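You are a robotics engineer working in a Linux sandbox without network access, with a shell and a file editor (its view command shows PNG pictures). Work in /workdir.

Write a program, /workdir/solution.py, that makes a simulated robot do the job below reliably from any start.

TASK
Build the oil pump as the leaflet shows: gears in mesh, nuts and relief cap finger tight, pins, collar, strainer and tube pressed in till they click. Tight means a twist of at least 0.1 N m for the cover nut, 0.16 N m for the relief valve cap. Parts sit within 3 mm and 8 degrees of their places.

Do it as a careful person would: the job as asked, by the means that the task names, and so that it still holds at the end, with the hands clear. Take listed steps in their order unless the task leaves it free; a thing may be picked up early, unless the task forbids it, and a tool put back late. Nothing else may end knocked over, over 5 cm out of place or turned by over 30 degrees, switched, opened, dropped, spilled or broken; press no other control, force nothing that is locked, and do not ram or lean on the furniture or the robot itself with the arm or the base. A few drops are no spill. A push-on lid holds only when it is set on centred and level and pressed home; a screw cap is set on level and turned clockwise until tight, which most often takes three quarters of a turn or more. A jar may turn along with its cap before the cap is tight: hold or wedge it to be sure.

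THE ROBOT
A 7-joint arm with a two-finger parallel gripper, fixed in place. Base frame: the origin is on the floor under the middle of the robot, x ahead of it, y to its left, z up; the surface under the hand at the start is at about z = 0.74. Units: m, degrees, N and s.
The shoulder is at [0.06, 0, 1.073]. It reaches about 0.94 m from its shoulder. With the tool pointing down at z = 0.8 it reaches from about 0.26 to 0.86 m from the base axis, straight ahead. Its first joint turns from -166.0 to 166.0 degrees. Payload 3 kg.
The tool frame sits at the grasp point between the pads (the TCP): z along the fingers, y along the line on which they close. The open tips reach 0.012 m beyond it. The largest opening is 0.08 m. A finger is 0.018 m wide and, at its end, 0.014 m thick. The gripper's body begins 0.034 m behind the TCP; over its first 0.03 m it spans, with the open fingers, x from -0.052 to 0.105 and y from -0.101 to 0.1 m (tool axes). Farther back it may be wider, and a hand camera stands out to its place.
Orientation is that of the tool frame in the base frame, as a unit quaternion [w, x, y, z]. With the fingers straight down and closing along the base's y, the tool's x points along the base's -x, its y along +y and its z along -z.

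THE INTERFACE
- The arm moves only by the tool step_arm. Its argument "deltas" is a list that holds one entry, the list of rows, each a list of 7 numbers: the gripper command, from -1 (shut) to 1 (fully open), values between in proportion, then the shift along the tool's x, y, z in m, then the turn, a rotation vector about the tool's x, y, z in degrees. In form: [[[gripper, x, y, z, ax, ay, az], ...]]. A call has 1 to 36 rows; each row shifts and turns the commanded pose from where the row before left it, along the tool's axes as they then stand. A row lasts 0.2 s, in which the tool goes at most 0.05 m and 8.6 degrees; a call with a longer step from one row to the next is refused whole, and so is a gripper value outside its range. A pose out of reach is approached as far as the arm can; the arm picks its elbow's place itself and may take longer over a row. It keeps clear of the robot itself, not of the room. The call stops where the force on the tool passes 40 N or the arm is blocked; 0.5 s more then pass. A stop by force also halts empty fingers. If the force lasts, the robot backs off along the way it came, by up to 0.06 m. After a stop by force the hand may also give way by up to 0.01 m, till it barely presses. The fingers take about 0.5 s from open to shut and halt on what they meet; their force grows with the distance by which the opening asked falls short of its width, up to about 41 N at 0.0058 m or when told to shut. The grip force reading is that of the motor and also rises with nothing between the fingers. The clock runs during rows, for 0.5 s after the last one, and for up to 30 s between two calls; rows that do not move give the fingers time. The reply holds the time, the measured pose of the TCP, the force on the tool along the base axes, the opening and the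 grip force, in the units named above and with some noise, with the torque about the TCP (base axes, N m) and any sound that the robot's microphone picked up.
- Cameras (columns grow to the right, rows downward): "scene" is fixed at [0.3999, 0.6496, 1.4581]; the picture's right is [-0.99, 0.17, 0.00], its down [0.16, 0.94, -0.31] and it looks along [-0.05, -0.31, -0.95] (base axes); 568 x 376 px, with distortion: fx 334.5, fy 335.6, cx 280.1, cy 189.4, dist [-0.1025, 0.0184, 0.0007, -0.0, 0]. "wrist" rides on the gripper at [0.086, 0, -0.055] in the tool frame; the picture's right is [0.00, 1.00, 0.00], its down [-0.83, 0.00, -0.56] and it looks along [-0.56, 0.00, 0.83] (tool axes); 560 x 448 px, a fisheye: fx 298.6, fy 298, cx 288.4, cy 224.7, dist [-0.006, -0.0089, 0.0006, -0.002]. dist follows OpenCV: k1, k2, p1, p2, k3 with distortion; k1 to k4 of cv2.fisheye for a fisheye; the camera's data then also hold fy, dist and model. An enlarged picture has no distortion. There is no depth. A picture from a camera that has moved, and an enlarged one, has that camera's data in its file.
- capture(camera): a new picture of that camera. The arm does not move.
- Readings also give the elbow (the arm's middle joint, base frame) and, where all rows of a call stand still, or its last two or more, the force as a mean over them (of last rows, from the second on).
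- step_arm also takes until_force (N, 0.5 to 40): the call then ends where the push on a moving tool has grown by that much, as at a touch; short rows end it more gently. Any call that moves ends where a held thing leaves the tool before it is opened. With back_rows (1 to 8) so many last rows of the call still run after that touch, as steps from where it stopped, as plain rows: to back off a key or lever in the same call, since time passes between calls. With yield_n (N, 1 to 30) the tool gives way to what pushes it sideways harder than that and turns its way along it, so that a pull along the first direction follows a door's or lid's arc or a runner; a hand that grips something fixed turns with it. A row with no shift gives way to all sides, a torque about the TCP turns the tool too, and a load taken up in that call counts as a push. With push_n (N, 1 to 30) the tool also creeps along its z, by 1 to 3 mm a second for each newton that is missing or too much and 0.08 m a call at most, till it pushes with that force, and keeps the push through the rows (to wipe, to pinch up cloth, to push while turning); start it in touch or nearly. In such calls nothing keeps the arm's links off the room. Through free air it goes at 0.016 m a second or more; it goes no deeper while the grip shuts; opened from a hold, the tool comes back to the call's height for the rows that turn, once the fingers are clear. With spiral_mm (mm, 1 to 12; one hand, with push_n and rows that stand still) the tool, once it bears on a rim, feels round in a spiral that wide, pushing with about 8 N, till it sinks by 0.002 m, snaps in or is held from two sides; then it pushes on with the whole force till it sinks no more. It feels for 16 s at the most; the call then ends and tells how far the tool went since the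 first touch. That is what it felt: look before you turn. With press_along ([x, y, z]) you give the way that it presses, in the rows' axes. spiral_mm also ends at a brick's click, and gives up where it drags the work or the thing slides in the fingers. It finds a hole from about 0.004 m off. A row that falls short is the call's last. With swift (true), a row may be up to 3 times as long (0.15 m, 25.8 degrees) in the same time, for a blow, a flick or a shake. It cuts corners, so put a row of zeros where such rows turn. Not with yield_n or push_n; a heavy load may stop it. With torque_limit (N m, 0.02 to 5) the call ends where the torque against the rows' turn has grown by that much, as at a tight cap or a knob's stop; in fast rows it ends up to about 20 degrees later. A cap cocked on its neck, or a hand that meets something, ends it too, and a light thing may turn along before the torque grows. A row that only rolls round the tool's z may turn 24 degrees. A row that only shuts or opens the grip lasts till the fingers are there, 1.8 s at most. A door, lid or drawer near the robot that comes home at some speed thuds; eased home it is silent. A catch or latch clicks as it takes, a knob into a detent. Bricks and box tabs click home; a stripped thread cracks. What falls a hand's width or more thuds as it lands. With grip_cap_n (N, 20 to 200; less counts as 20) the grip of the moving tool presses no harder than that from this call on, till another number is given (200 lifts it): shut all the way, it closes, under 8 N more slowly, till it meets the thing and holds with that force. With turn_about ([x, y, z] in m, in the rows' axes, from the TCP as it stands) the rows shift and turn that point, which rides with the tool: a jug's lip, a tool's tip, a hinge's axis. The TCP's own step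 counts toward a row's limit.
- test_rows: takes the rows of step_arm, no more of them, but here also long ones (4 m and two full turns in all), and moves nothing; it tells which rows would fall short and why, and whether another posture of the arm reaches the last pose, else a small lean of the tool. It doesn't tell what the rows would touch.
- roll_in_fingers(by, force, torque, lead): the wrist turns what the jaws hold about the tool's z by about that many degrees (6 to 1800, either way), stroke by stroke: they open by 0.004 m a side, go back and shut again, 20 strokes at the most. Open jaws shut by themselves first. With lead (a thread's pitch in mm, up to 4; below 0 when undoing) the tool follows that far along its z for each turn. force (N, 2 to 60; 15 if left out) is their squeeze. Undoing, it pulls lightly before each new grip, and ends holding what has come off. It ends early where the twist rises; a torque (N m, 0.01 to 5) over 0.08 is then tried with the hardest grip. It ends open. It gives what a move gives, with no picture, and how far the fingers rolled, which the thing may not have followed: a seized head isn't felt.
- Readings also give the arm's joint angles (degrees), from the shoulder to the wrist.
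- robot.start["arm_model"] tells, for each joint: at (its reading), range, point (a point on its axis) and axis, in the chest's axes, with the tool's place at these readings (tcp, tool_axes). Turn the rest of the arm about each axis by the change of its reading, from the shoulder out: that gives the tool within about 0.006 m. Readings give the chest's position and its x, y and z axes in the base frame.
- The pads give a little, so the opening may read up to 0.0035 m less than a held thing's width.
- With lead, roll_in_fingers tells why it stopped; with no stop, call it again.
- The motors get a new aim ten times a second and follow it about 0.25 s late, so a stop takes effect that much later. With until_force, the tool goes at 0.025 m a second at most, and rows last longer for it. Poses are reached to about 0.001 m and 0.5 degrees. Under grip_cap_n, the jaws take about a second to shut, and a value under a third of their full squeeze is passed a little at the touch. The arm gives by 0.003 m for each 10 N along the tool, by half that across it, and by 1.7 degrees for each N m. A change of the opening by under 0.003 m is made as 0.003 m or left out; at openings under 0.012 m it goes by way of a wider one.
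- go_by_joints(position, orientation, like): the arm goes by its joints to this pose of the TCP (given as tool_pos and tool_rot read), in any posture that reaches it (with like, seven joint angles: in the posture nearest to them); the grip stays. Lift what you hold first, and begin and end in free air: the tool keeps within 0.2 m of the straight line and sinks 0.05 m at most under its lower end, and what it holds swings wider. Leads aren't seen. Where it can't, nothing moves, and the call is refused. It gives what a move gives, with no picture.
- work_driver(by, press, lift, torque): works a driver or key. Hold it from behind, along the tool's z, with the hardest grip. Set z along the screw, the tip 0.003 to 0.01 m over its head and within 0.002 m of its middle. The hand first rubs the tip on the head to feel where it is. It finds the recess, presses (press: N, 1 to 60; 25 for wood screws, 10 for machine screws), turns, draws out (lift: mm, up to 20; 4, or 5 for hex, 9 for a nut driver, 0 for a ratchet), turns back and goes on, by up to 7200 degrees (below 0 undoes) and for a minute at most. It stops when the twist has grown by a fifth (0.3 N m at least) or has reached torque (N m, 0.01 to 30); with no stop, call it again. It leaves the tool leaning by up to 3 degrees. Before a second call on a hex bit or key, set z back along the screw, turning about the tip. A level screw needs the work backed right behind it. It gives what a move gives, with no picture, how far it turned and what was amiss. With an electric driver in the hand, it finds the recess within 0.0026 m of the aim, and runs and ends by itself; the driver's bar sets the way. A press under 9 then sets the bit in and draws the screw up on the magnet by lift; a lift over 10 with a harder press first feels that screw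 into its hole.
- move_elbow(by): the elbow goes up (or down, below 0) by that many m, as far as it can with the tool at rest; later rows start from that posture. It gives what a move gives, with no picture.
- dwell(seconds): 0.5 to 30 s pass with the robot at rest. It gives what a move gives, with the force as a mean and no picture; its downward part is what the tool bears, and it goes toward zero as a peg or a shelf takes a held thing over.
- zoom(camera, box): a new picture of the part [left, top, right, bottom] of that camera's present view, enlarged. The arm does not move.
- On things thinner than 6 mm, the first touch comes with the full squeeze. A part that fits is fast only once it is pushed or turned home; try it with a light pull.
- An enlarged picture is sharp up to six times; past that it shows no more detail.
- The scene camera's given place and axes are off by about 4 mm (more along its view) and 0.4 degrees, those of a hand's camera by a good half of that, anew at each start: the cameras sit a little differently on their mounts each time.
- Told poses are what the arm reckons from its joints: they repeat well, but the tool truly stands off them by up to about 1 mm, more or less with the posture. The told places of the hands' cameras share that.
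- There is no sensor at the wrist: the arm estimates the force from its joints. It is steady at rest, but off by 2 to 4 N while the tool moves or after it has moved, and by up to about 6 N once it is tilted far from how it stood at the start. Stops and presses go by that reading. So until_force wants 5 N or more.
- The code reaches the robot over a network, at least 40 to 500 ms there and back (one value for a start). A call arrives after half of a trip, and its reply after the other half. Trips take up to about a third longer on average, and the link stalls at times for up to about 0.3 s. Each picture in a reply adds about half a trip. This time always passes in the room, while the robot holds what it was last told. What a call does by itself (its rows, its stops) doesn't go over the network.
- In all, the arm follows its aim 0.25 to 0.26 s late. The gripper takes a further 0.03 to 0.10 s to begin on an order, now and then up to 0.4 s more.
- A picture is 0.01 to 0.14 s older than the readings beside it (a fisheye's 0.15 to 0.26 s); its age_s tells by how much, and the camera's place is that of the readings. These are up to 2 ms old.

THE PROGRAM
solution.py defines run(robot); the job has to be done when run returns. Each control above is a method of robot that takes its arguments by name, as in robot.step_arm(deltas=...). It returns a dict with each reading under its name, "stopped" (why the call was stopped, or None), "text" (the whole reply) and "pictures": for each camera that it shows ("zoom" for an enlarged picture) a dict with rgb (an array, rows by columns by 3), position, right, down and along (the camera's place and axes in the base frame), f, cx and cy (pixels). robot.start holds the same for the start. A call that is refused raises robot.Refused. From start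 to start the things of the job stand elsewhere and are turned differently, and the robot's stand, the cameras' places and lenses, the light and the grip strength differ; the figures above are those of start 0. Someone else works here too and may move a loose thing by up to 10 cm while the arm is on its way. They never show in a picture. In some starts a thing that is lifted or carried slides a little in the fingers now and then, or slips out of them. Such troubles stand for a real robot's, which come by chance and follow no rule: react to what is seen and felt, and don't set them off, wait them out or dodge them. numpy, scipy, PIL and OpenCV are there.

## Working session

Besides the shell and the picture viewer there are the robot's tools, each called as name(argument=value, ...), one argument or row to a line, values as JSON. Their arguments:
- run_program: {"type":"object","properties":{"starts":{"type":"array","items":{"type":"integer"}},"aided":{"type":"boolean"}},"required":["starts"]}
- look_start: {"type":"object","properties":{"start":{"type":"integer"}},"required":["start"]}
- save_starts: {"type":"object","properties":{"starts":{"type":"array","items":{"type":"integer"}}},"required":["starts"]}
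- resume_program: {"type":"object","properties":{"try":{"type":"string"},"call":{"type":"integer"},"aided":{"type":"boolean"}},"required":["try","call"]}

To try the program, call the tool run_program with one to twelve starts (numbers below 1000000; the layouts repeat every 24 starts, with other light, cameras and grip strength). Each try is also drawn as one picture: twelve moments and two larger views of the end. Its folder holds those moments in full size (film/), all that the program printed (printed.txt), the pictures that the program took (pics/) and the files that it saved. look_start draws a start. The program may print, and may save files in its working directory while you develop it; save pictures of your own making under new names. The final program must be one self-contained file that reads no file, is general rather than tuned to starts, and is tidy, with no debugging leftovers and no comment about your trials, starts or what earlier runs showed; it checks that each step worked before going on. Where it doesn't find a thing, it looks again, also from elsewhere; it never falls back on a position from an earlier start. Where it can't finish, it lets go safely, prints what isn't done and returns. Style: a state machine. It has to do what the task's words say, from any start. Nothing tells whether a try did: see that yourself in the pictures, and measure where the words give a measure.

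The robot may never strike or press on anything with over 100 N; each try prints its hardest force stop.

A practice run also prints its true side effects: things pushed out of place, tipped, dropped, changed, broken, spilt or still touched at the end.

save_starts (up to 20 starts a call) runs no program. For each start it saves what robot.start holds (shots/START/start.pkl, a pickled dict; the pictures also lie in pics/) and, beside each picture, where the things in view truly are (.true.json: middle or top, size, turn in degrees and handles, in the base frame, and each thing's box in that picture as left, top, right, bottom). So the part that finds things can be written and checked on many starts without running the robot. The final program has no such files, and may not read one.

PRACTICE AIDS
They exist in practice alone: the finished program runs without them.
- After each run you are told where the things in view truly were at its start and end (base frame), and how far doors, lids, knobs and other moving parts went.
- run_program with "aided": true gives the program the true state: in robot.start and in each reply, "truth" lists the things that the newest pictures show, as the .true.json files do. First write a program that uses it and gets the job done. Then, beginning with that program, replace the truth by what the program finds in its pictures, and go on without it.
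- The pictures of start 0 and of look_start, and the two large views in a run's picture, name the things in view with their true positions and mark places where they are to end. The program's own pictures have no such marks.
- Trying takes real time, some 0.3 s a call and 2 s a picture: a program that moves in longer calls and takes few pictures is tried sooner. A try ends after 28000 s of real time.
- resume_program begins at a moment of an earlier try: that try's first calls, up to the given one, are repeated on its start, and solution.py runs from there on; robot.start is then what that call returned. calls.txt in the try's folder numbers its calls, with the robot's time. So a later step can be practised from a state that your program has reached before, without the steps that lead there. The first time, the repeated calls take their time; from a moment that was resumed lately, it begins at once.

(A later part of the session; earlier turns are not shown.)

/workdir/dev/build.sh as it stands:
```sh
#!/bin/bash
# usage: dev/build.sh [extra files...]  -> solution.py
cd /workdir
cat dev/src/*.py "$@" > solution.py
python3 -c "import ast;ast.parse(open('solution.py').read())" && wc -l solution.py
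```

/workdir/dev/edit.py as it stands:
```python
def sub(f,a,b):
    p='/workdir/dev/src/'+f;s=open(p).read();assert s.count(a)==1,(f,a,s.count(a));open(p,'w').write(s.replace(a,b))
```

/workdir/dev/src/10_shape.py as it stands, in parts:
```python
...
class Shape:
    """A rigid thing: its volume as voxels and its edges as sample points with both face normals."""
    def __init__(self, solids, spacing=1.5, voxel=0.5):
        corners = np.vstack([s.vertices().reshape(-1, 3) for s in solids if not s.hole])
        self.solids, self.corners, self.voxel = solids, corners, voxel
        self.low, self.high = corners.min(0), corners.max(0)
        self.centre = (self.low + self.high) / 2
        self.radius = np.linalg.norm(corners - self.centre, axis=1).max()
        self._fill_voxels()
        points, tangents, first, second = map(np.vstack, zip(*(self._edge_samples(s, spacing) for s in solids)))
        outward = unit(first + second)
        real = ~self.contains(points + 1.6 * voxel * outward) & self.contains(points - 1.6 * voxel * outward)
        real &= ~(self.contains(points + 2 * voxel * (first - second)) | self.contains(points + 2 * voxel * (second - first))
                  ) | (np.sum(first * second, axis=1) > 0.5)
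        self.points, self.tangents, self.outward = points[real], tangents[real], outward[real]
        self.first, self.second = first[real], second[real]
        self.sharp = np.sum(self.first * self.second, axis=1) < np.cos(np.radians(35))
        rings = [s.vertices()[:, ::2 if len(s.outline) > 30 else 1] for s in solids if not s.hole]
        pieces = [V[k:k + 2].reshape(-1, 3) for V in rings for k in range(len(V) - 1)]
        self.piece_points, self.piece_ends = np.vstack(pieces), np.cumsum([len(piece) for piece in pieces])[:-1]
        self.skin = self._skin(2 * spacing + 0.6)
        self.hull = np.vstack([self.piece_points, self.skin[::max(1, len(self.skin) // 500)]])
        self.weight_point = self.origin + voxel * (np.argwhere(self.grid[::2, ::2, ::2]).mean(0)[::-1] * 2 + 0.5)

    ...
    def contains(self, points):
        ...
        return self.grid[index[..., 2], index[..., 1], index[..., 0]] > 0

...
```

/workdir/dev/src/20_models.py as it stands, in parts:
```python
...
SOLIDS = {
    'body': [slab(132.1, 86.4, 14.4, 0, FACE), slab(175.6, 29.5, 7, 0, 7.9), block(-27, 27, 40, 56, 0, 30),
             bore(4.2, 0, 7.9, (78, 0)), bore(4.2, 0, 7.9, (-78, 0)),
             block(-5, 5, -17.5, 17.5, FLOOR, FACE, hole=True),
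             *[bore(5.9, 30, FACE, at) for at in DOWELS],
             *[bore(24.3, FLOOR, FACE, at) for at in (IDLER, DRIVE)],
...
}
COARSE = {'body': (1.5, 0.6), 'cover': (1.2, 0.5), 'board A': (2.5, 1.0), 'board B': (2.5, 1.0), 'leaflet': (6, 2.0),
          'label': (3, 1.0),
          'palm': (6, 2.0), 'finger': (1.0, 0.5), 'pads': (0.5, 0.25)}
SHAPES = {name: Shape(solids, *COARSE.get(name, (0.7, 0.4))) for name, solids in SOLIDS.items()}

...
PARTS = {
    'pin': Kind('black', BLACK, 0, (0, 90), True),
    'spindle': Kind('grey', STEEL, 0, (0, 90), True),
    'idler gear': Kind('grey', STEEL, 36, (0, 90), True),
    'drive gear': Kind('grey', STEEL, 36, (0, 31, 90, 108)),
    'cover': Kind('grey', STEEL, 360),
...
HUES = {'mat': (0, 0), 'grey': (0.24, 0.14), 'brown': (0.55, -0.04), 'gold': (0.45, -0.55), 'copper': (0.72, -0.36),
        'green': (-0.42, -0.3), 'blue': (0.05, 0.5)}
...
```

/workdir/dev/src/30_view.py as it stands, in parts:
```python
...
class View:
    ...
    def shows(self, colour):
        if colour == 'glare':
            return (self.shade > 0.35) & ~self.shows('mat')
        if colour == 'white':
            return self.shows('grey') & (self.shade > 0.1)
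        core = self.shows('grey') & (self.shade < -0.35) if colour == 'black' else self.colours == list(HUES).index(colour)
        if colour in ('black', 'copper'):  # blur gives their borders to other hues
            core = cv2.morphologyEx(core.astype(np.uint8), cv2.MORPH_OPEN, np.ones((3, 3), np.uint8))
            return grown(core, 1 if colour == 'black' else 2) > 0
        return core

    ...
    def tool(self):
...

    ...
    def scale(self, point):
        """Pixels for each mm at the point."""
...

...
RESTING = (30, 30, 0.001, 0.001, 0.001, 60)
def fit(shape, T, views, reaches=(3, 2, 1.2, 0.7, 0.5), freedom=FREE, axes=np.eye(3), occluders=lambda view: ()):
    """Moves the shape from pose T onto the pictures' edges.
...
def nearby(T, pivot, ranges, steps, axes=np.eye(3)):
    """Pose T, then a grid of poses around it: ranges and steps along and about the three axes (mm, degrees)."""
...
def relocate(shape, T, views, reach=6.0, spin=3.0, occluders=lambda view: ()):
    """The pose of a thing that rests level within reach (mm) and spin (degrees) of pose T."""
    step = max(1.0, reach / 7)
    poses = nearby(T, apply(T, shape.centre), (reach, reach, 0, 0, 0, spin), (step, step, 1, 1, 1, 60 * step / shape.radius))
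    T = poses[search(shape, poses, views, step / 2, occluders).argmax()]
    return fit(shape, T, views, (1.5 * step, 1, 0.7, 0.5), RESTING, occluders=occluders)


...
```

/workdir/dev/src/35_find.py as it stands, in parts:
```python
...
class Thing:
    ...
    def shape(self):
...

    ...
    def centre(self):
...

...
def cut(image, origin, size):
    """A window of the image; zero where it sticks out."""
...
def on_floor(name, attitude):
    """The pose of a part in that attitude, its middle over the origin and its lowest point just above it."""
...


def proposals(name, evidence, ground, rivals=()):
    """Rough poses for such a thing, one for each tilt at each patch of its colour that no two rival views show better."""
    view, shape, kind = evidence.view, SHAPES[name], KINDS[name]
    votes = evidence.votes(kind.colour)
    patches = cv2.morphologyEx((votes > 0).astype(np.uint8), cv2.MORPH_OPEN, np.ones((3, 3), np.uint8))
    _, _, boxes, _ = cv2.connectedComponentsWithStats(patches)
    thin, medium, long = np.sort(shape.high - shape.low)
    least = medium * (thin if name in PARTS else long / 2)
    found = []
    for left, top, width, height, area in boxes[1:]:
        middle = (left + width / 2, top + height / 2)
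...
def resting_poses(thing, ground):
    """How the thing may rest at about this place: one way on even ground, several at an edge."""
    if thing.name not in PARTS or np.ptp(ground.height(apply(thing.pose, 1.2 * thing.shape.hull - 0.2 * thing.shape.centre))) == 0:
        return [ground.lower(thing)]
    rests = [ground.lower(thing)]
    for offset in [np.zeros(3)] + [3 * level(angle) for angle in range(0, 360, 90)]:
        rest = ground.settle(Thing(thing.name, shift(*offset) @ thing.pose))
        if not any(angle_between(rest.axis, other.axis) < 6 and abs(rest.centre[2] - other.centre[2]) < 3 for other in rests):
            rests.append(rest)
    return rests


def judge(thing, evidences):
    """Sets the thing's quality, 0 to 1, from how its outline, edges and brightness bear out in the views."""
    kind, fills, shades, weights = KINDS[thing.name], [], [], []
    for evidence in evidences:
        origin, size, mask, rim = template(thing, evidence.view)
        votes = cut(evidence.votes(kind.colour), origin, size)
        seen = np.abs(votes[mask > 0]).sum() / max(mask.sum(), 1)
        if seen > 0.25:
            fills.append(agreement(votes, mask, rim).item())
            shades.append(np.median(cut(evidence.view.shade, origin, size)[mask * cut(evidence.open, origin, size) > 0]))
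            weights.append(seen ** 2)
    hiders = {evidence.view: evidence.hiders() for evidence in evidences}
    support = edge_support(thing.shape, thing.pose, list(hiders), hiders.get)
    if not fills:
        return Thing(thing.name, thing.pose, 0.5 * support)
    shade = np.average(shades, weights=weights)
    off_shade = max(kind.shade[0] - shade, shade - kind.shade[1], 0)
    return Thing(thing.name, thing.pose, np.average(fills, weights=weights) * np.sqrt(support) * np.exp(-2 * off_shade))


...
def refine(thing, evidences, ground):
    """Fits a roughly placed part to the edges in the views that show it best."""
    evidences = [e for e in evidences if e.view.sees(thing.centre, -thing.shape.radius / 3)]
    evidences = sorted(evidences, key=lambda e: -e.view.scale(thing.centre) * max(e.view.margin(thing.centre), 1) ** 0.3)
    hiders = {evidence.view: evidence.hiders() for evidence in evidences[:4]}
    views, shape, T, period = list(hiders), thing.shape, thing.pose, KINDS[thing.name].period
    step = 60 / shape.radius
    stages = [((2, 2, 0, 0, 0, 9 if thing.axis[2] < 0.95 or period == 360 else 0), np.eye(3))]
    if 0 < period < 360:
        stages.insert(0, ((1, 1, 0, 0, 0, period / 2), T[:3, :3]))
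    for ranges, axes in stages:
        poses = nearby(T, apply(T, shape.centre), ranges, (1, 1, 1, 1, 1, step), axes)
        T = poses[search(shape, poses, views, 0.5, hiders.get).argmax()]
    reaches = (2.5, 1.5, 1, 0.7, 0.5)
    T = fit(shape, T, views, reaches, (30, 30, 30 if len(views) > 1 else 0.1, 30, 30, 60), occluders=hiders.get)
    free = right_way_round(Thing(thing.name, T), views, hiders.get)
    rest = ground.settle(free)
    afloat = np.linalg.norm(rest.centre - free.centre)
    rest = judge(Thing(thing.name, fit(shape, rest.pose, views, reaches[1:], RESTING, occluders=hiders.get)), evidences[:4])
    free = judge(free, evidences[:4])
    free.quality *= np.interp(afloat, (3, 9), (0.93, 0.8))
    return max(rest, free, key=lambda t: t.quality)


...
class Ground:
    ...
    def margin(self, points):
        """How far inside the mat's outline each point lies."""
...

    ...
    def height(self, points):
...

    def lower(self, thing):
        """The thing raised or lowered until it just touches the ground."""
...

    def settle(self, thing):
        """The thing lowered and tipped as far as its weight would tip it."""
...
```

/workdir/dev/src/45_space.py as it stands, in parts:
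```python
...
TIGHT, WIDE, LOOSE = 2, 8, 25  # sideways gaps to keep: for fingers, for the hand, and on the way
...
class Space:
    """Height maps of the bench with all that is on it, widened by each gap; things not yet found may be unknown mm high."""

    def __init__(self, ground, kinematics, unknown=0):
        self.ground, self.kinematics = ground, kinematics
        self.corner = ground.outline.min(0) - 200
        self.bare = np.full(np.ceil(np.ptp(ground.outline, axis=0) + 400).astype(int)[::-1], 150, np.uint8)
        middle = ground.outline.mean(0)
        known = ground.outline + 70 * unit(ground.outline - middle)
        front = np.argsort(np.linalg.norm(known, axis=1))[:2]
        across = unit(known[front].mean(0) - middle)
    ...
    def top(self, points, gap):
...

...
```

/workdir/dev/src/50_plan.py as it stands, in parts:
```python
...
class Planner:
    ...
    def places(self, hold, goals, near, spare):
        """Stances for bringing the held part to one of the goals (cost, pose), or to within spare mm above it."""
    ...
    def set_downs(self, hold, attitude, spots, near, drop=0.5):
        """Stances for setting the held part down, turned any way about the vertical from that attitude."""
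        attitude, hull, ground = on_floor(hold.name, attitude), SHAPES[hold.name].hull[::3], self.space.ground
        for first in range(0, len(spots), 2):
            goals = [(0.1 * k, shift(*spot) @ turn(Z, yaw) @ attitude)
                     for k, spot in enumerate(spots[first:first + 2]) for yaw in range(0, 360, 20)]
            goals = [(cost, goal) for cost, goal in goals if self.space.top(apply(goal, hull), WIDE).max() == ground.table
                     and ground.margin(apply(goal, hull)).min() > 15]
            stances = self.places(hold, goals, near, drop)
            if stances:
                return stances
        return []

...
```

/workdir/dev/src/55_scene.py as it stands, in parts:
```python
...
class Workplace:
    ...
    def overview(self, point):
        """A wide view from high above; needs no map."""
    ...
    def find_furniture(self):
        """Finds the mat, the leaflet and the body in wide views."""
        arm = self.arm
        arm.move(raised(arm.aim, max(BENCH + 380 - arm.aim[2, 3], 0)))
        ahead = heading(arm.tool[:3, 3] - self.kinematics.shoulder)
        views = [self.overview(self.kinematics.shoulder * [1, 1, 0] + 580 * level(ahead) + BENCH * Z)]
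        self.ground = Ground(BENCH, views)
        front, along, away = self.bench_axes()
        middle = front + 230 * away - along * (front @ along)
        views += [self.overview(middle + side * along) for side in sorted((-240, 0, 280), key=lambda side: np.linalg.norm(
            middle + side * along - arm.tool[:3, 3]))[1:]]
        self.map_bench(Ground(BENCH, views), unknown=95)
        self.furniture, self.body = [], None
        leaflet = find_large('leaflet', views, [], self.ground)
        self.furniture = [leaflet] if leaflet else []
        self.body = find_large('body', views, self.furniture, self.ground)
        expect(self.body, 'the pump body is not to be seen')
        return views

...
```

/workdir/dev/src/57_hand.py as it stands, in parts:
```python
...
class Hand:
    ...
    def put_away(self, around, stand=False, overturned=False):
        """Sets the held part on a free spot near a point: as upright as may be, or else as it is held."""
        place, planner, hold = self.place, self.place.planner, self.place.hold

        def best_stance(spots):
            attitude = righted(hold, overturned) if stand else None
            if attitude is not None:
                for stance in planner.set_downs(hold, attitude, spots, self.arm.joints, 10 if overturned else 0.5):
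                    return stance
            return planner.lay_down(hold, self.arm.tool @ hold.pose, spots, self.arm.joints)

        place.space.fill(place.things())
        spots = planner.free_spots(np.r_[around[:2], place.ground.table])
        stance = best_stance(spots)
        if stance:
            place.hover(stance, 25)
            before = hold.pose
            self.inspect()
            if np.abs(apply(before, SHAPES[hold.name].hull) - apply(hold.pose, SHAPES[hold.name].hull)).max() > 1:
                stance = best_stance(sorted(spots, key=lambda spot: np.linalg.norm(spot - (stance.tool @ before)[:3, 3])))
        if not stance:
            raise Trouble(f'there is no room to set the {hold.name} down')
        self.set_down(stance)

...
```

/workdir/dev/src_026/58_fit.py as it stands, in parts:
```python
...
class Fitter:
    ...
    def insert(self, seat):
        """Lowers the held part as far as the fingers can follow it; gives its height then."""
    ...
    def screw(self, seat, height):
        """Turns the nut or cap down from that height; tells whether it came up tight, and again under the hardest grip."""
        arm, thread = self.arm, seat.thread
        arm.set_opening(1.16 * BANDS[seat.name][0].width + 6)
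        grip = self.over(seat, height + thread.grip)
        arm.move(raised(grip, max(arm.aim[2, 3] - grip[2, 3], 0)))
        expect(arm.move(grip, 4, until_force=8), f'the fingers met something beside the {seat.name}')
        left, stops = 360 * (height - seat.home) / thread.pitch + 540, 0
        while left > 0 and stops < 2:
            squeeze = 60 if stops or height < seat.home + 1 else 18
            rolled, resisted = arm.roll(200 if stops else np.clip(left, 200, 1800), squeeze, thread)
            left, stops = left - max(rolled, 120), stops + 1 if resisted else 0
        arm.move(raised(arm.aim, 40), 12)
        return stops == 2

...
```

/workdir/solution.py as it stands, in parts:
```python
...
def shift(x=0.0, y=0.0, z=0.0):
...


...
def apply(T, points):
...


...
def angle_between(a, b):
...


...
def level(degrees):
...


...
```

```bash
cd /workdir; cp -r dev/src dev/src_027; python3 - <<'EOF'
import sys; sys.path.insert(0,'/workdir/dev')
from edit import sub
sub('10_shape.py','''        real &= ~(self.contains(points + 2 * voxel * (first - second)) | self.contains(points + 2 * voxel * (second - first))
                  ) | (np.sum(first * second, axis=1) > 0.5)
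''','''        aside = 2 * voxel * (first - second)
        flush = self.contains(points + aside) | self.contains(points - aside)
        real &= ~flush | (np.sum(first * second, axis=1) > 0.5)
''')
sub('30_view.py','''        core = self.shows('grey') & (self.shade < -0.35) if colour == 'black' else self.colours == list(HUES).index(colour)
''','''        if colour == 'black':
            core = self.shows('grey') & (self.shade < -0.35)
        else:
            core = self.colours == list(HUES).index(colour)
''')
sub('30_view.py','''    poses = nearby(T, apply(T, shape.centre), (reach, reach, 0, 0, 0, spin), (step, step, 1, 1, 1, 60 * step / shape.radius))
''','''    steps = (step, step, 1, 1, 1, 60 * step / shape.radius)
    poses = nearby(T, apply(T, shape.centre), (reach, reach, 0, 0, 0, spin), steps)
''')
sub('35_find.py','''    """Rough poses for such a thing, one for each tilt at each patch of its colour that no two rival views show better."""
''','''    """Rough poses for such a thing: one for each tilt at each patch of its colour.

    A patch is left out where two of the rival views show it better.
    """
''')
sub('35_find.py','''    if thing.name not in PARTS or np.ptp(ground.height(apply(thing.pose, 1.2 * thing.shape.hull - 0.2 * thing.shape.centre))) == 0:
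        return [ground.lower(thing)]
    rests = [ground.lower(thing)]
    for offset in [np.zeros(3)] + [3 * level(angle) for angle in range(0, 360, 90)]:
        rest = ground.settle(Thing(thing.name, shift(*offset) @ thing.pose))
        if not any(angle_between(rest.axis, other.axis) < 6 and abs(rest.centre[2] - other.centre[2]) < 3 for other in rests):
            rests.append(rest)
''','''    rests, shape = [ground.lower(thing)], thing.shape
    if thing.name not in PARTS or np.ptp(ground.height(apply(thing.pose, 1.2 * shape.hull - 0.2 * shape.centre))) == 0:
        return rests
    for offset in [np.zeros(3)] + [3 * level(angle) for angle in range(0, 360, 90)]:
        rest = ground.settle(Thing(thing.name, shift(*offset) @ thing.pose))
        if all(angle_between(rest.axis, t.axis) >= 6 or abs(rest.centre[2] - t.centre[2]) >= 3 for t in rests):
            rests.append(rest)
''')
sub('35_find.py','''            shades.append(np.median(cut(evidence.view.shade, origin, size)[mask * cut(evidence.open, origin, size) > 0]))
''','''            bare = mask * cut(evidence.open, origin, size) > 0
            shades.append(np.median(cut(evidence.view.shade, origin, size)[bare]))
''')
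sub('35_find.py','''    evidences = sorted(evidences, key=lambda e: -e.view.scale(thing.centre) * max(e.view.margin(thing.centre), 1) ** 0.3)
    hiders = {evidence.view: evidence.hiders() for evidence in evidences[:4]}
''','''    evidences.sort(key=lambda e: -e.view.scale(thing.centre) * max(e.view.margin(thing.centre), 1) ** 0.3)
    evidences = evidences[:4]
    hiders = {evidence.view: evidence.hiders() for evidence in evidences}
''')
sub('35_find.py','''    rest = judge(Thing(thing.name, fit(shape, rest.pose, views, reaches[1:], RESTING, occluders=hiders.get)), evidences[:4])
    free = judge(free, evidences[:4])
''','''    rest.pose = fit(shape, rest.pose, views, reaches[1:], RESTING, occluders=hiders.get)
    rest, free = judge(rest, evidences), judge(free, evidences)
''')
sub('45_space.py','''    """Height maps of the bench with all that is on it, widened by each gap; things not yet found may be unknown mm high."""
''','''    """Height maps of the bench with all that is on it, widened by each gap.

    unknown is the height that has to be allowed for things not yet found.
    """
''')
sub('50_plan.py','''        attitude, hull, ground = on_floor(hold.name, attitude), SHAPES[hold.name].hull[::3], self.space.ground
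        for first in range(0, len(spots), 2):
''','''        attitude, hull, ground = on_floor(hold.name, attitude), SHAPES[hold.name].hull[::3], self.space.ground

        def has_room(goal):
            points = apply(goal, hull)
            return self.space.top(points, WIDE).max() == ground.table and ground.margin(points).min() > 15

        for first in range(0, len(spots), 2):
''')
sub('50_plan.py','''            goals = [(cost, goal) for cost, goal in goals if self.space.top(apply(goal, hull), WIDE).max() == ground.table
                     and ground.margin(apply(goal, hull)).min() > 15]
            stances = self.places(hold, goals, near, drop)
''','''            stances = self.places(hold, [(cost, goal) for cost, goal in goals if has_room(goal)], near, drop)
''')
sub('55_scene.py','''        views += [self.overview(middle + side * along) for side in sorted((-240, 0, 280), key=lambda side: np.linalg.norm(
            middle + side * along - arm.tool[:3, 3]))[1:]]
''','''        points = sorted((middle + side * along for side in (-240, 0, 280)),
                        key=lambda point: np.linalg.norm(point - arm.tool[:3, 3]))
        views += [self.overview(point) for point in points[1:]]
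''')
sub('57_hand.py','''                stance = best_stance(sorted(spots, key=lambda spot: np.linalg.norm(spot - (stance.tool @ before)[:3, 3])))
''','''                chosen = (stance.tool @ before)[:3, 3]
                stance = best_stance(sorted(spots, key=lambda spot: np.linalg.norm(spot - chosen)))
''')
sub('58_fit.py','''        """Turns the nut or cap down from that height; tells whether it came up tight, and again under the hardest grip."""
''','''        """Turns the nut or cap down from that height; tells whether it came up tight twice running."""
''')
sub('20_models.py',"""COARSE = {'body': (1.5, 0.6), 'cover': (1.2, 0.5), 'board A': (2.5, 1.0), 'board B': (2.5, 1.0), 'leaflet': (6, 2.0),
          'label': (3, 1.0),
          'palm': (6, 2.0), 'finger': (1.0, 0.5), 'pads': (0.5, 0.25)}
SHAPES = {name: Shape(solids, *COARSE.get(name, (0.7, 0.4))) for name, solids in SOLIDS.items()}""","""# The spacing of edge samples and the size of voxels, where they differ from those of the small parts.
GRAIN = {'body': (1.5, 0.6), 'cover': (1.2, 0.5), 'board A': (2.5, 1.0), 'board B': (2.5, 1.0), 'leaflet': (6, 2.0),
         'label': (3, 1.0), 'palm': (6, 2.0), 'finger': (1.0, 0.5), 'pads': (0.5, 0.25)}
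SHAPES = {name: Shape(solids, *GRAIN.get(name, (0.7, 0.4))) for name, solids in SOLIDS.items()}""")
EOF
awk 'length>120 {print FILENAME":"FNR": "$0}' dev/src/*.py; dev/build.sh; python3 -m pyflakes solution.py 2>&1 | head; python3 -m pycodestyle --max-line-length=120 solution.py 2>&1 | head -20; grep -n -B3 '^# -----' solution.py | head -70; grep -n '#' solution.py | grep -v '# -----'
```

```text
2521 solution.py
python3.13: No module named pyflakes
python3.13: No module named pycodestyle
12-from scipy.optimize import linear_sum_assignment
13-from scipy.spatial.transform import Rotation
14-
15:# ---------------------------------------------------------------- poses (4 x 4 matrices)
--
75-    return np.array([np.cos(np.radians(degrees)), np.sin(np.radians(degrees)), 0.0])
76-
77-
78:# ---------------------------------------------------------------- shapes
--
237-        return points[order[first]]
238-
239-
240:# ---------------------------------------------------------------- the kit
--
396-    Seat('strainer', INLET, 28, FACE, 31, 14, clicks=True),
397-]
398-
399:# ---------------------------------------------------------------- pictures and edge fitting
--
716-    return T
717-
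718-
719:# ---------------------------------------------------------------- finding things in pictures
--
1153-                thing = lowest
1154-        return thing
1155-
1156:# ---------------------------------------------------------------- the arm
--
1350-    return pose(np.column_stack([x, np.cross(-Z, x), -Z])) @ turn(Y, -tilt)
1351-
1352-
1353:# ---------------------------------------------------------------- free space
--
1437-        points = np.vstack([finger_points(opening)[::7], HAND[::3], load])
1438-        return self.depth(apply(tool, points), LOOSE) + 25
1439-
1440:# ---------------------------------------------------------------- planning
--
1773-    chord = places[0] + np.linspace(0, 1, len(places))[:, None] * (places[-1] - places[0])
1774-    return np.linalg.norm(places - chord, axis=1).max() < 150 and places[:, 2].min() > places[[0, -1], 2].min() - 30
1775-
1776:# ---------------------------------------------------------------- moving about and looking
--
2008-            self.loose = detect(needed, tiles, self.furniture + self.pump, self.ground, self.ruled_out, least=0.4)
2009-            self.loose += [part for part in on_pump if part.name in self.missing(needed)]
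2010-
2011:# ---------------------------------------------------------------- handling parts
--
2124-        place.loose.append(place.ground.settle(thing) if lean_of(upright(thing)) < 45 else place.ground.lower(thing))
2125-
2126-
2127:# ---------------------------------------------------------------- fitting parts
--
2276-        return max(found, key=lambda part: part.quality)
2277-
2278-
2279:# ---------------------------------------------------------------- the job
242:# Places in the body's frame: origin on the table under the gear housing, x along it, relief valve at -x, +y.
251:PAD_GAP = 40.0  # the opening at which the pads are looked at
302:# The spacing of edge samples and the size of voxels, where they differ from those of the small parts.
307:# Turns after which a part looks nearly the same, and the detail that tells them apart.
317:    shade: tuple = (-9, 9)      # range of its log brightness over the mat's
318:    period: float = 0           # the turn about its axis after which it looks the same; 0 if round
319:    tilts: tuple = (0,)         # angles between its axis and the vertical in which it may rest
320:    reversible: bool = False    # whether both ends are alike
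321:    ragged: bool = False        # whether its outline follows its model only roughly
343:# Hues as logs of red over green and of blue over green, taken from the mat's.
346:HIGHLIGHTS = {'black': 'grey', 'copper': 'glare', 'gold': 'glare'}  # how they look on parts of these colours
352:    torque: float   # in N m, with a margin over what counts as tight
353:    grip: float     # height of the TCP over the part's foot while it is turned
362:    entry: float    # where it first meets its hole or its stud
363:    held_to: float  # how far down it has to be brought, at the least, before the hand may let go
364:    bite: float     # how much of it the pads take
406:    mat: np.ndarray = None      # the mat's hue as this camera sees it
477:        if colour in ('black', 'copper'):  # blur gives their borders to other hues
694:    # The unknowns: the body's motion, the camera's, and a small offset of each view's own.
1367:PAD_MIDDLE = 2.8  # along the tool's z
1375:TIGHT, WIDE, LOOSE = 2, 8, 25  # sideways gaps to keep: for fingers, for the hand, and on the way
1448:    period: float = 0   # the directions come that many degrees apart; any will do if 0
1452:# The first band of each part is the one by which it is fitted.
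1468:# For parts that lie: where their end faces are, and how far above the axis the pads take them.
1614:        self.failed = []    # tool poses of picks that came to nothing
1797:        self.furniture = []     # the leaflet and the boards
1798:        self.loose = []         # the parts that lie about
1799:        self.fitted = []        # the parts on the pump, with their poses in the body's frame
1800:        self.ruled_out = []     # finds that a closer look did not bear out
2082:        # One picture tells distance poorly, so a small change along the line of sight is mostly left out.
2129:FINGERTIPS = 12.0   # how far they reach beyond the TCP
2130:FIRM = 33.0         # a push that takes any press fit home
2283:PATIENCE = 36   # picks, searches and setbacks that one step may take
2294:        self.part = self.purpose = self.pick = None     # the part in work, what for it is picked up, and how
2295:        self.last_seen = None                           # where a part went missing
2296:        self.efforts = Counter()                        # what the present step has taken so far
2297:        self.height = None                              # the part's height on its seat, once it is left there
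2298:        self.fast = False                               # whether it has clicked or come up tight
```

```bash
cd /workdir; python3 - <<'EOF'
import glob
for k,f in enumerate(sorted(glob.glob('dev/src/*.py'))):
    s=open(f).read().strip('\n')+'\n'
    if k: s='\n\n'+s
    open(f,'w').write(s)
EOF
dev/build.sh; grep -c '' solution.py; python3 - <<'EOF'
import re,ast
s=open('/workdir/solution.py').read()
print('triple blanks',len(re.findall(r'\n\n\n\n',s)))
t=ast.parse(s)
names={n.id for n in ast.walk(t) if isinstance(n,ast.Name) and isinstance(n.ctx,ast.Load)}|{n.attr for n in ast.walk(t) if isinstance(n,ast.Attribute) and isinstance(n.ctx,ast.Load)}
defs=[n.name for n in ast.walk(t) if isinstance(n,(ast.FunctionDef,ast.ClassDef))]+[n.id for n in ast.walk(t) if isinstance(n,ast.Name) and isinstance(n.ctx,ast.Store)]+[n.attr for n in ast.walk(t) if isinstance(n,ast.Attribute) and isinstance(n.ctx,ast.Store)]
print(sorted({d for d in defs if d not in names}))
EOF
dev/build.sh dev/harness.py dev/joblog.py; (cd /tmp; timeout 300 python3 /workdir/dev/t_survey.py 026_start28 | cut -c1-300)
cat > /tmp/mon.sh <<'EOF'
while true; do echo "$(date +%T) $(free -m | awk '/Mem/{print $3,$7}') $(ps -eo rss,comm --sort=-rss | head -11 | tail -10 | awk '{printf "%d:%s ",$1/1024,$2}')"; sleep 20; done
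EOF
nohup bash /tmp/mon.sh > /tmp/mon.log 2>&1 &
```

```text
2526 solution.py
2526
triple blanks 0
['_', '__init__', 'align', 'approach', 'check', 'choose', 'finish', 'recover']
2652 solution.py
026_start28 10+29s missing [] board A q0.71 moved 1 board B q0.79 moved 1 ([np.float64(1.5), np.float64(1.5)]) (tube q0.80 tilt 93)
```

run_program(
  starts=[72,73,76,77,79,80,81,83],
  aided=true,
)

```text
start 72: the program ran to its end; ended at 1852 s after 816 calls; force stops 0; side effects: none; picture: runs/028_start72/film.png
truly, at the start (base frame, m): oil pump body middle [0.386, 0.471, 0.774], turned -45.0 degrees; idler gear middle [0.028, 0.671, 0.757], turned -136.0 degrees; drive gear middle [0.273, 0.76, 0.785], turned 156.0 degrees; pump cover middle [0.482, 0.196, 0.753], turned 143.0 degrees; relief plunger middle [0.164, 0.705, 0.759], turned 20.0 degrees; relief spring middle [0.304, 0.382, 0.755], turned 8.0 degrees; drive sprocket middle [0.619, 0.301, 0.756], turned 72.0 degrees; idler spindle middle [0.315, 0.574, 0.751], turned -9.0 degrees; dowel pin middle [0.114, 0.796, 0.746], turned -63.0 degrees; dowel pin middle [0.131, 0.466, 0.746], turned 73.0 degrees; cover nut middle [0.439, 0.308, 0.746], turned 9.0 degrees; cover nut middle [0.773, 0.283, 0.746], turned -158.0 degrees; cover nut middle [0.706, 0.164, 0.746], turned 23.0 degrees; cover nut middle [0.324, 0.276, 0.746], turned -93.0 degrees; relief valve cap middle [0.398, 0.652, 0.752], turned 114.0 degrees; retaining collar middle [0.583, 0.214, 0.746], turned -13.0 degrees
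truly, at the end (base frame, m): oil pump body middle [0.386, 0.471, 0.774], turned -45.0 degrees; drive gear middle [0.371, 0.485, 0.793], turned 144.0 degrees; pump cover middle [0.386, 0.471, 0.797], turned -45.0 degrees; drive sprocket middle [0.372, 0.485, 0.819], turned 54.0 degrees; dowel pin middle [0.346, 0.509, 0.785], turned -104.0 degrees; dowel pin middle [0.425, 0.432, 0.785], turned 136.0 degrees; cover nut middle [0.443, 0.455, 0.8], turned -21.0 degrees; cover nut middle [0.37, 0.528, 0.8], turned -139.0 degrees; cover nut middle [0.401, 0.413, 0.8], turned 11.0 degrees; cover nut middle [0.327, 0.486, 0.8], turned -106.0 degrees; relief valve cap middle [0.416, 0.536, 0.8], turned -6.0 degrees; retaining collar middle [0.371, 0.485, 0.834], turned 57.0 degrees; pickup strainer middle [0.339, 0.424, 0.81], turned 134.0 degrees; outlet tube middle [0.451, 0.501, 0.798], turned 139.0 degrees; pump kit board middle [0.194, 0.647, 0.75], turned -45.0 degrees; pump kit board middle [0.615, 0.318, 0.752], turned -45.0 degrees
The pump is built.

start 73: the program ran to its end; ended at 1855 s after 769 calls; force stops 1, the hardest at 40 N; side effects: none; picture: runs/028_start73/film.png
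truly, at the start (base frame, m): oil pump body middle [0.412, 0.535, 0.774], turned 131.0 degrees; idler gear middle [0.092, 0.525, 0.752], turned -40.0 degrees; drive gear middle [0.289, 0.815, 0.785], turned -156.0 degrees; pump cover middle [0.532, 0.188, 0.753], turned -48.0 degrees; relief plunger middle [0.243, 0.368, 0.751], turned 15.0 degrees; relief spring middle [0.037, 0.739, 0.755], turned 97.0 degrees; drive sprocket middle [0.578, 0.286, 0.756], turned -166.0 degrees; idler spindle middle [0.204, 0.592, 0.755], turned 102.0 degrees; dowel pin middle [0.211, 0.688, 0.754], turned -177.0 degrees; dowel pin middle [0.114, 0.815, 0.746], turned 14.0 degrees; cover nut middle [0.517, 0.594, 0.746], turned -48.0 degrees; cover nut middle [0.307, 0.425, 0.746], turned 68.0 degrees; cover nut middle [0.425, 0.216, 0.746], turned 156.0 degrees; cover nut middle [0.569, 0.442, 0.754], turned 163.0 degrees; relief valve cap middle [0.03, 0.644, 0.757], turned -27.0 degrees; retaining collar middle [0.529, 0.423, 0.754], turned -161.0 degrees
truly, at the end (base frame, m): oil pump body middle [0.412, 0.535, 0.774], turned 131.0 degrees; drive gear middle [0.426, 0.52, 0.793], turned 128.0 degrees; pump cover middle [0.413, 0.535, 0.797], turned 131.0 degrees; drive sprocket middle [0.426, 0.52, 0.819], turned -142.0 degrees; dowel pin middle [0.377, 0.577, 0.785], turned 174.0 degrees; cover nut middle [0.356, 0.555, 0.8], turned -98.0 degrees; cover nut middle [0.469, 0.515, 0.8], turned 10.0 degrees; cover nut middle [0.401, 0.594, 0.8], turned 129.0 degrees; cover nut middle [0.424, 0.476, 0.8], turned 142.0 degrees; relief valve cap middle [0.377, 0.472, 0.8], turned 110.0 degrees; retaining collar middle [0.426, 0.52, 0.834], turned -40.0 degrees; pickup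 strainer middle [0.462, 0.578, 0.81], turned 87.0 degrees; outlet tube middle [0.344, 0.51, 0.798], turned -47.0 degrees; leaflet middle [0.643, 0.71, 0.873], turned -49.0 degrees; pump kit board middle [0.194, 0.647, 0.75], turned -45.0 degrees; pump kit board middle [0.611, 0.33, 0.752], turned -42.0 degrees
The pump is built.

start 76: the program ran to its end; ended at 1754 s after 735 calls; force stops 0; side effects: none; picture: runs/028_start76/film.png
truly, at the start (base frame, m): oil pump body middle [0.352, 0.465, 0.774], turned -147.0 degrees; idler gear middle [0.192, 0.411, 0.752], turned 157.0 degrees; drive gear middle [0.036, 0.659, 0.793], turned 24.0 degrees; pump cover middle [0.327, 0.238, 0.753], turned 137.0 degrees; relief plunger middle [0.124, 0.512, 0.759], turned 39.0 degrees; relief spring middle [0.317, 0.736, 0.755], turned -62.0 degrees; drive sprocket middle [0.543, 0.036, 0.748], turned 144.0 degrees; idler spindle middle [0.329, 0.632, 0.747], turned 151.0 degrees; dowel pin middle [0.384, 0.711, 0.746], turned -166.0 degrees; dowel pin middle [0.092, 0.397, 0.746], turned -35.0 degrees; cover nut middle [0.252, 0.354, 0.746], turned -174.0 degrees; cover nut middle [0.506, 0.181, 0.746], turned 110.0 degrees; cover nut middle [0.647, 0.388, 0.746], turned -32.0 degrees; cover nut middle [0.651, 0.115, 0.746], turned -55.0 degrees; relief valve cap middle [0.206, 0.336, 0.752], turned -46.0 degrees; retaining collar middle [0.535, 0.15, 0.746], turned -171.0 degrees
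truly, at the end (base frame, m): oil pump body middle [0.351, 0.465, 0.774], turned -147.0 degrees; drive gear middle [0.368, 0.477, 0.793], turned 4.0 degrees; pump cover middle [0.351, 0.466, 0.797], turned -147.0 degrees; drive sprocket middle [0.367, 0.477, 0.819], turned -176.0 degrees; dowel pin middle [0.397, 0.496, 0.785], turned -129.0 degrees; dowel pin middle [0.305, 0.436, 0.785], turned -152.0 degrees; cover nut middle [0.323, 0.413, 0.8], turned 136.0 degrees; cover nut middle [0.411, 0.469, 0.8], turned 107.0 degrees; cover nut middle [0.378, 0.52, 0.8], turned 3.0 degrees; cover nut middle [0.291, 0.463, 0.8], turned 33.0 degrees; relief valve cap middle [0.409, 0.423, 0.8], turned -168.0 degrees; retaining collar middle [0.368, 0.477, 0.834], turned 173.0 degrees; pickup strainer middle [0.315, 0.522, 0.81], turned 113.0 degrees; outlet tube middle [0.367, 0.395, 0.798], turned 12.0 degrees; pump kit board middle [0.103, 0.592, 0.75], turned -47.0 degrees; leaflet middle [0.651, 0.619, 0.873], turned -52.0 degrees
SET_DOWN: there is no clear way for the arm
The pump is built.

start 77: the program ran to its end; ended at 1880 s after 895 calls; force stops 1, the hardest at 40 N; side effects: none; picture: runs/028_start77/film.png
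truly, at the start (base frame, m): oil pump body middle [0.355, 0.567, 0.774], turned 110.0 degrees; idler gear middle [0.053, 0.626, 0.759], turned -170.0 degrees; drive gear middle [0.144, 0.595, 0.793], turned 120.0 degrees; pump cover middle [0.398, 0.294, 0.753], turned -118.0 degrees; relief plunger middle [0.38, 0.742, 0.751], turned 44.0 degrees; relief spring middle [0.199, 0.696, 0.763], turned 131.0 degrees; drive sprocket middle [0.667, 0.267, 0.748], turned 122.0 degrees; idler spindle middle [0.321, 0.769, 0.747], turned 119.0 degrees; dowel pin middle [0.13, 0.771, 0.754], turned -28.0 degrees; dowel pin middle [0.105, 0.839, 0.754], turned -57.0 degrees; cover nut middle [0.26, 0.438, 0.746], turned -33.0 degrees; cover nut middle [0.208, 0.412, 0.746], turned -60.0 degrees; cover nut middle [0.598, 0.212, 0.746], turned -138.0 degrees; relief valve cap middle [0.186, 0.516, 0.752], turned 51.0 degrees; retaining collar middle [0.539, 0.542, 0.746], turned -150.0 degrees; pickup strainer middle [0.537, 0.417, 0.777], turned 174.0 degrees
truly, at the end (base frame, m): oil pump body middle [0.355, 0.567, 0.774], turned 110.0 degrees; drive gear middle [0.363, 0.549, 0.793], turned 117.0 degrees; pump cover middle [0.356, 0.567, 0.797], turned 111.0 degrees; drive sprocket middle [0.363, 0.549, 0.819], turned 113.0 degrees; dowel pin middle [0.337, 0.619, 0.785], turned 15.0 degrees; dowel pin middle [0.376, 0.516, 0.785], turned 124.0 degrees; cover nut middle [0.31, 0.605, 0.8], turned -115.0 degrees; cover nut middle [0.366, 0.626, 0.8], turned 169.0 degrees; cover nut middle [0.402, 0.529, 0.8], turned -71.0 degrees; cover nut middle [0.346, 0.508, 0.8], turned -146.0 degrees; relief valve cap middle [0.301, 0.52, 0.8], turned 14.0 degrees; retaining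 collar middle [0.363, 0.549, 0.834], turned -38.0 degrees; pickup strainer middle [0.418, 0.59, 0.81], turned 97.0 degrees; outlet tube middle [0.284, 0.567, 0.798], turned -99.0 degrees; leaflet middle [0.632, 0.725, 0.873], turned -31.0 degrees; pump kit board middle [0.544, 0.389, 0.752], turned -45.0 degrees
SET_DOWN: the arm was stopped on its way
GRASP: the cover slipped out of the fingers
ALIGN: the arm was stopped on its way
The pump is built.

start 79: the program ran to its end; ended at 1658 s after 749 calls; force stops 0; side effects: none; picture: runs/028_start79/film.png
truly, at the start (base frame, m): oil pump body middle [0.4, 0.505, 0.774], turned -144.0 degrees; idler gear middle [0.003, 0.756, 0.752], turned -67.0 degrees; drive gear middle [0.293, 0.63, 0.793], turned 154.0 degrees; pump cover middle [0.426, 0.201, 0.753], turned -144.0 degrees; relief plunger middle [0.102, 0.459, 0.751], turned -125.0 degrees; relief spring middle [0.234, 0.424, 0.755], turned -122.0 degrees; drive sprocket middle [0.476, 0.105, 0.748], turned -132.0 degrees; idler spindle middle [0.166, 0.564, 0.755], turned -1.0 degrees; dowel pin middle [0.229, 0.768, 0.746], turned -122.0 degrees; dowel pin middle [0.118, 0.407, 0.746], turned -76.0 degrees; cover nut middle [0.38, 0.278, 0.746], turned 9.0 degrees; cover nut middle [0.331, 0.378, 0.746], turned 66.0 degrees; cover nut middle [0.535, 0.06, 0.746], turned -68.0 degrees; cover nut middle [0.629, 0.421, 0.746], turned -25.0 degrees; relief valve cap middle [0.235, 0.352, 0.752], turned 87.0 degrees; retaining collar middle [0.585, 0.243, 0.754], turned -42.0 degrees
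truly, at the end (base frame, m): oil pump body middle [0.4, 0.505, 0.774], turned -144.0 degrees; pump cover middle [0.4, 0.505, 0.797], turned -144.0 degrees; drive sprocket middle [0.416, 0.517, 0.819], turned -146.0 degrees; dowel pin middle [0.355, 0.473, 0.785], turned 106.0 degrees; dowel pin middle [0.444, 0.537, 0.785], turned 129.0 degrees; cover nut middle [0.424, 0.56, 0.8], turned 48.0 degrees; cover nut middle [0.375, 0.451, 0.8], turned 18.0 degrees; cover nut middle [0.34, 0.499, 0.8], turned -87.0 degrees; cover nut middle [0.459, 0.511, 0.8], turned 5.0 degrees; relief valve cap middle [0.46, 0.465, 0.8], turned -61.0 degrees; retaining collar middle [0.416, 0.517, 0.834], turned -60.0 degrees; pickup strainer middle [0.361, 0.559, 0.81], turned 107.0 degrees; outlet tube middle [0.419, 0.436, 0.798], turned 159.0 degrees; pump kit board middle [0.159, 0.612, 0.75], turned -45.0 degrees; leaflet middle [0.623, 0.68, 0.873], turned -56.0 degrees; pump kit board middle [0.58, 0.283, 0.752], turned -45.0 degrees
The pump is built.

start 80: the program ran to its end; ended at 1882 s after 823 calls; force stops 0; side effects: none; picture: runs/028_start80/film.png
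truly, at the start (base frame, m): oil pump body middle [0.4, 0.508, 0.774], turned 122.0 degrees; idler gear middle [0.391, 0.775, 0.752], turned 38.0 degrees; drive gear middle [0.147, 0.804, 0.785], turned -75.0 degrees; pump cover middle [0.408, 0.238, 0.753], turned 146.0 degrees; relief plunger middle [0.142, 0.658, 0.759], turned 64.0 degrees; relief spring middle [0.175, 0.624, 0.763], turned -5.0 degrees; drive sprocket middle [0.543, 0.075, 0.748], turned -157.0 degrees; idler spindle middle [0.214, 0.451, 0.747], turned 112.0 degrees; dowel pin middle [0.379, 0.707, 0.746], turned 117.0 degrees; cover nut middle [0.603, 0.423, 0.746], turned 176.0 degrees; cover nut middle [0.259, 0.273, 0.746], turned -11.0 degrees; cover nut middle [0.299, 0.332, 0.746], turned 35.0 degrees; cover nut middle [0.715, 0.321, 0.746], turned 115.0 degrees; relief valve cap middle [-0.008, 0.546, 0.752], turned -89.0 degrees; retaining collar middle [0.662, 0.071, 0.746], turned 120.0 degrees; pickup strainer middle [0.25, 0.401, 0.76], turned -173.0 degrees
truly, at the end (base frame, m): oil pump body middle [0.4, 0.507, 0.774], turned 122.0 degrees; drive gear middle [0.411, 0.491, 0.793], turned -127.0 degrees; pump cover middle [0.401, 0.508, 0.797], turned 122.0 degrees; drive sprocket middle [0.411, 0.491, 0.819], turned -127.0 degrees; dowel pin middle [0.372, 0.555, 0.785], turned 138.0 degrees; cover nut middle [0.453, 0.479, 0.8], turned 167.0 degrees; cover nut middle [0.399, 0.568, 0.8], turned -1.0 degrees; cover nut middle [0.348, 0.536, 0.8], turned 105.0 degrees; cover nut middle [0.402, 0.448, 0.8], turned 152.0 degrees; relief valve cap middle [0.356, 0.451, 0.8], turned -95.0 degrees; retaining collar middle [0.411, 0.491, 0.834], turned -113.0 degrees; pickup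 strainer middle [0.457, 0.543, 0.81], turned 76.0 degrees; outlet tube middle [0.329, 0.494, 0.798], turned -60.0 degrees; leaflet middle [0.657, 0.604, 0.873], turned -36.0 degrees; pump kit board middle [0.58, 0.283, 0.752], turned -45.0 degrees; pump kit board middle [0.159, 0.612, 0.75], turned -45.0 degrees
The pump is built.

start 81: the program ran to its end; ended at 1783 s after 773 calls; force stops 1, the hardest at 40 N; side effects: none; picture: runs/028_start81/film.png
truly, at the start (base frame, m): oil pump body middle [0.457, 0.4, 0.774], turned -45.0 degrees; idler gear middle [0.361, 0.777, 0.752], turned 36.0 degrees; drive gear middle [0.25, 0.477, 0.793], turned -133.0 degrees; pump cover middle [0.571, 0.13, 0.753], turned 163.0 degrees; relief plunger middle [0.495, 0.614, 0.751], turned -156.0 degrees; relief spring middle [0.419, 0.67, 0.755], turned 22.0 degrees; drive sprocket middle [0.747, 0.339, 0.748], turned -94.0 degrees; idler spindle middle [0.548, 0.524, 0.747], turned -23.0 degrees; dowel pin middle [0.271, 0.354, 0.746], turned 127.0 degrees; dowel pin middle [0.137, 0.445, 0.746], turned -146.0 degrees; cover nut middle [0.693, 0.422, 0.746], turned -153.0 degrees; cover nut middle [0.515, 0.294, 0.746], turned 148.0 degrees; cover nut middle [0.424, 0.209, 0.746], turned -71.0 degrees; cover nut middle [0.612, 0.325, 0.754], turned 154.0 degrees; relief valve cap middle [0.328, 0.554, 0.76], turned 5.0 degrees; retaining collar middle [0.482, 0.258, 0.746], turned 91.0 degrees
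truly, at the end (base frame, m): oil pump body middle [0.457, 0.4, 0.774], turned -45.0 degrees; drive gear middle [0.442, 0.414, 0.793], turned -152.0 degrees; pump cover middle [0.456, 0.399, 0.797], turned -45.0 degrees; drive sprocket middle [0.442, 0.414, 0.819], turned -62.0 degrees; dowel pin middle [0.417, 0.438, 0.785], turned 169.0 degrees; dowel pin middle [0.495, 0.361, 0.785], turned 170.0 degrees; cover nut middle [0.44, 0.458, 0.8], turned 162.0 degrees; cover nut middle [0.472, 0.342, 0.8], turned 177.0 degrees; cover nut middle [0.398, 0.415, 0.8], turned -47.0 degrees; cover nut middle [0.514, 0.384, 0.8], turned 128.0 degrees; relief valve cap middle [0.486, 0.465, 0.8], turned -96.0 degrees; retaining collar middle [0.442, 0.414, 0.834], turned 96.0 degrees; pickup strainer middle [0.409, 0.353, 0.81], turned -111.0 degrees; outlet tube middle [0.522, 0.43, 0.798], turned -94.0 degrees; pump kit board middle [0.265, 0.576, 0.75], turned -45.0 degrees; pump kit board middle [0.686, 0.247, 0.752], turned -45.0 degrees
The pump is built.

start 83: the program ran to its end; ended at 2224 s after 968 calls; force stops 0; side effects: none; picture: runs/028_start83/film.png
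truly, at the start (base frame, m): oil pump body middle [0.443, 0.598, 0.774], turned 46.0 degrees; idler gear middle [0.108, 0.567, 0.752], turned -89.0 degrees; drive gear middle [0.341, 0.783, 0.785], turned -171.0 degrees; pump cover middle [0.488, 0.254, 0.753], turned 82.0 degrees; relief plunger middle [0.183, 0.754, 0.759], turned 135.0 degrees; relief spring middle [0.36, 0.443, 0.755], turned 160.0 degrees; drive sprocket middle [0.647, 0.127, 0.748], turned -148.0 degrees; idler spindle middle [0.271, 0.828, 0.751], turned 45.0 degrees; dowel pin middle [0.24, 0.546, 0.746], turned -53.0 degrees; dowel pin middle [0.29, 0.644, 0.754], turned 32.0 degrees; cover nut middle [0.407, 0.728, 0.746], turned 151.0 degrees; cover nut middle [0.344, 0.528, 0.746], turned -148.0 degrees; cover nut middle [0.292, 0.48, 0.746], turned 88.0 degrees; cover nut middle [0.79, 0.415, 0.746], turned -162.0 degrees; relief valve cap middle [0.269, 0.385, 0.752], turned -59.0 degrees; retaining collar middle [0.708, 0.212, 0.746], turned 52.0 degrees
truly, at the end (base frame, m): oil pump body middle [0.442, 0.597, 0.774], turned 46.0 degrees; drive gear middle [0.429, 0.582, 0.793], turned -173.0 degrees; pump cover middle [0.443, 0.597, 0.797], turned 46.0 degrees; drive sprocket middle [0.43, 0.583, 0.819], turned -173.0 degrees; dowel pin middle [0.481, 0.636, 0.785], turned 42.0 degrees; dowel pin middle [0.405, 0.557, 0.785], turned 71.0 degrees; cover nut middle [0.385, 0.58, 0.8], turned -167.0 degrees; cover nut middle [0.458, 0.655, 0.8], turned 57.0 degrees; cover nut middle [0.428, 0.538, 0.8], turned 47.0 degrees; cover nut middle [0.501, 0.613, 0.8], turned -152.0 degrees; relief valve cap middle [0.377, 0.626, 0.8], turned -110.0 degrees; retaining collar middle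 [0.429, 0.582, 0.834], turned 117.0 degrees; pickup strainer middle [0.49, 0.551, 0.81], turned -63.0 degrees; outlet tube middle [0.412, 0.662, 0.798], turned -70.0 degrees; leaflet middle [0.667, 0.736, 0.873], turned -46.0 degrees; pump kit board middle [0.615, 0.389, 0.752], turned -45.0 degrees
GRASP: the spindle slipped out of the fingers
ALIGN: the arm was stopped on its way
ALIGN: the arm was stopped on its way
GRASP: the strainer slipped out of the fingers
The pump is built.
```

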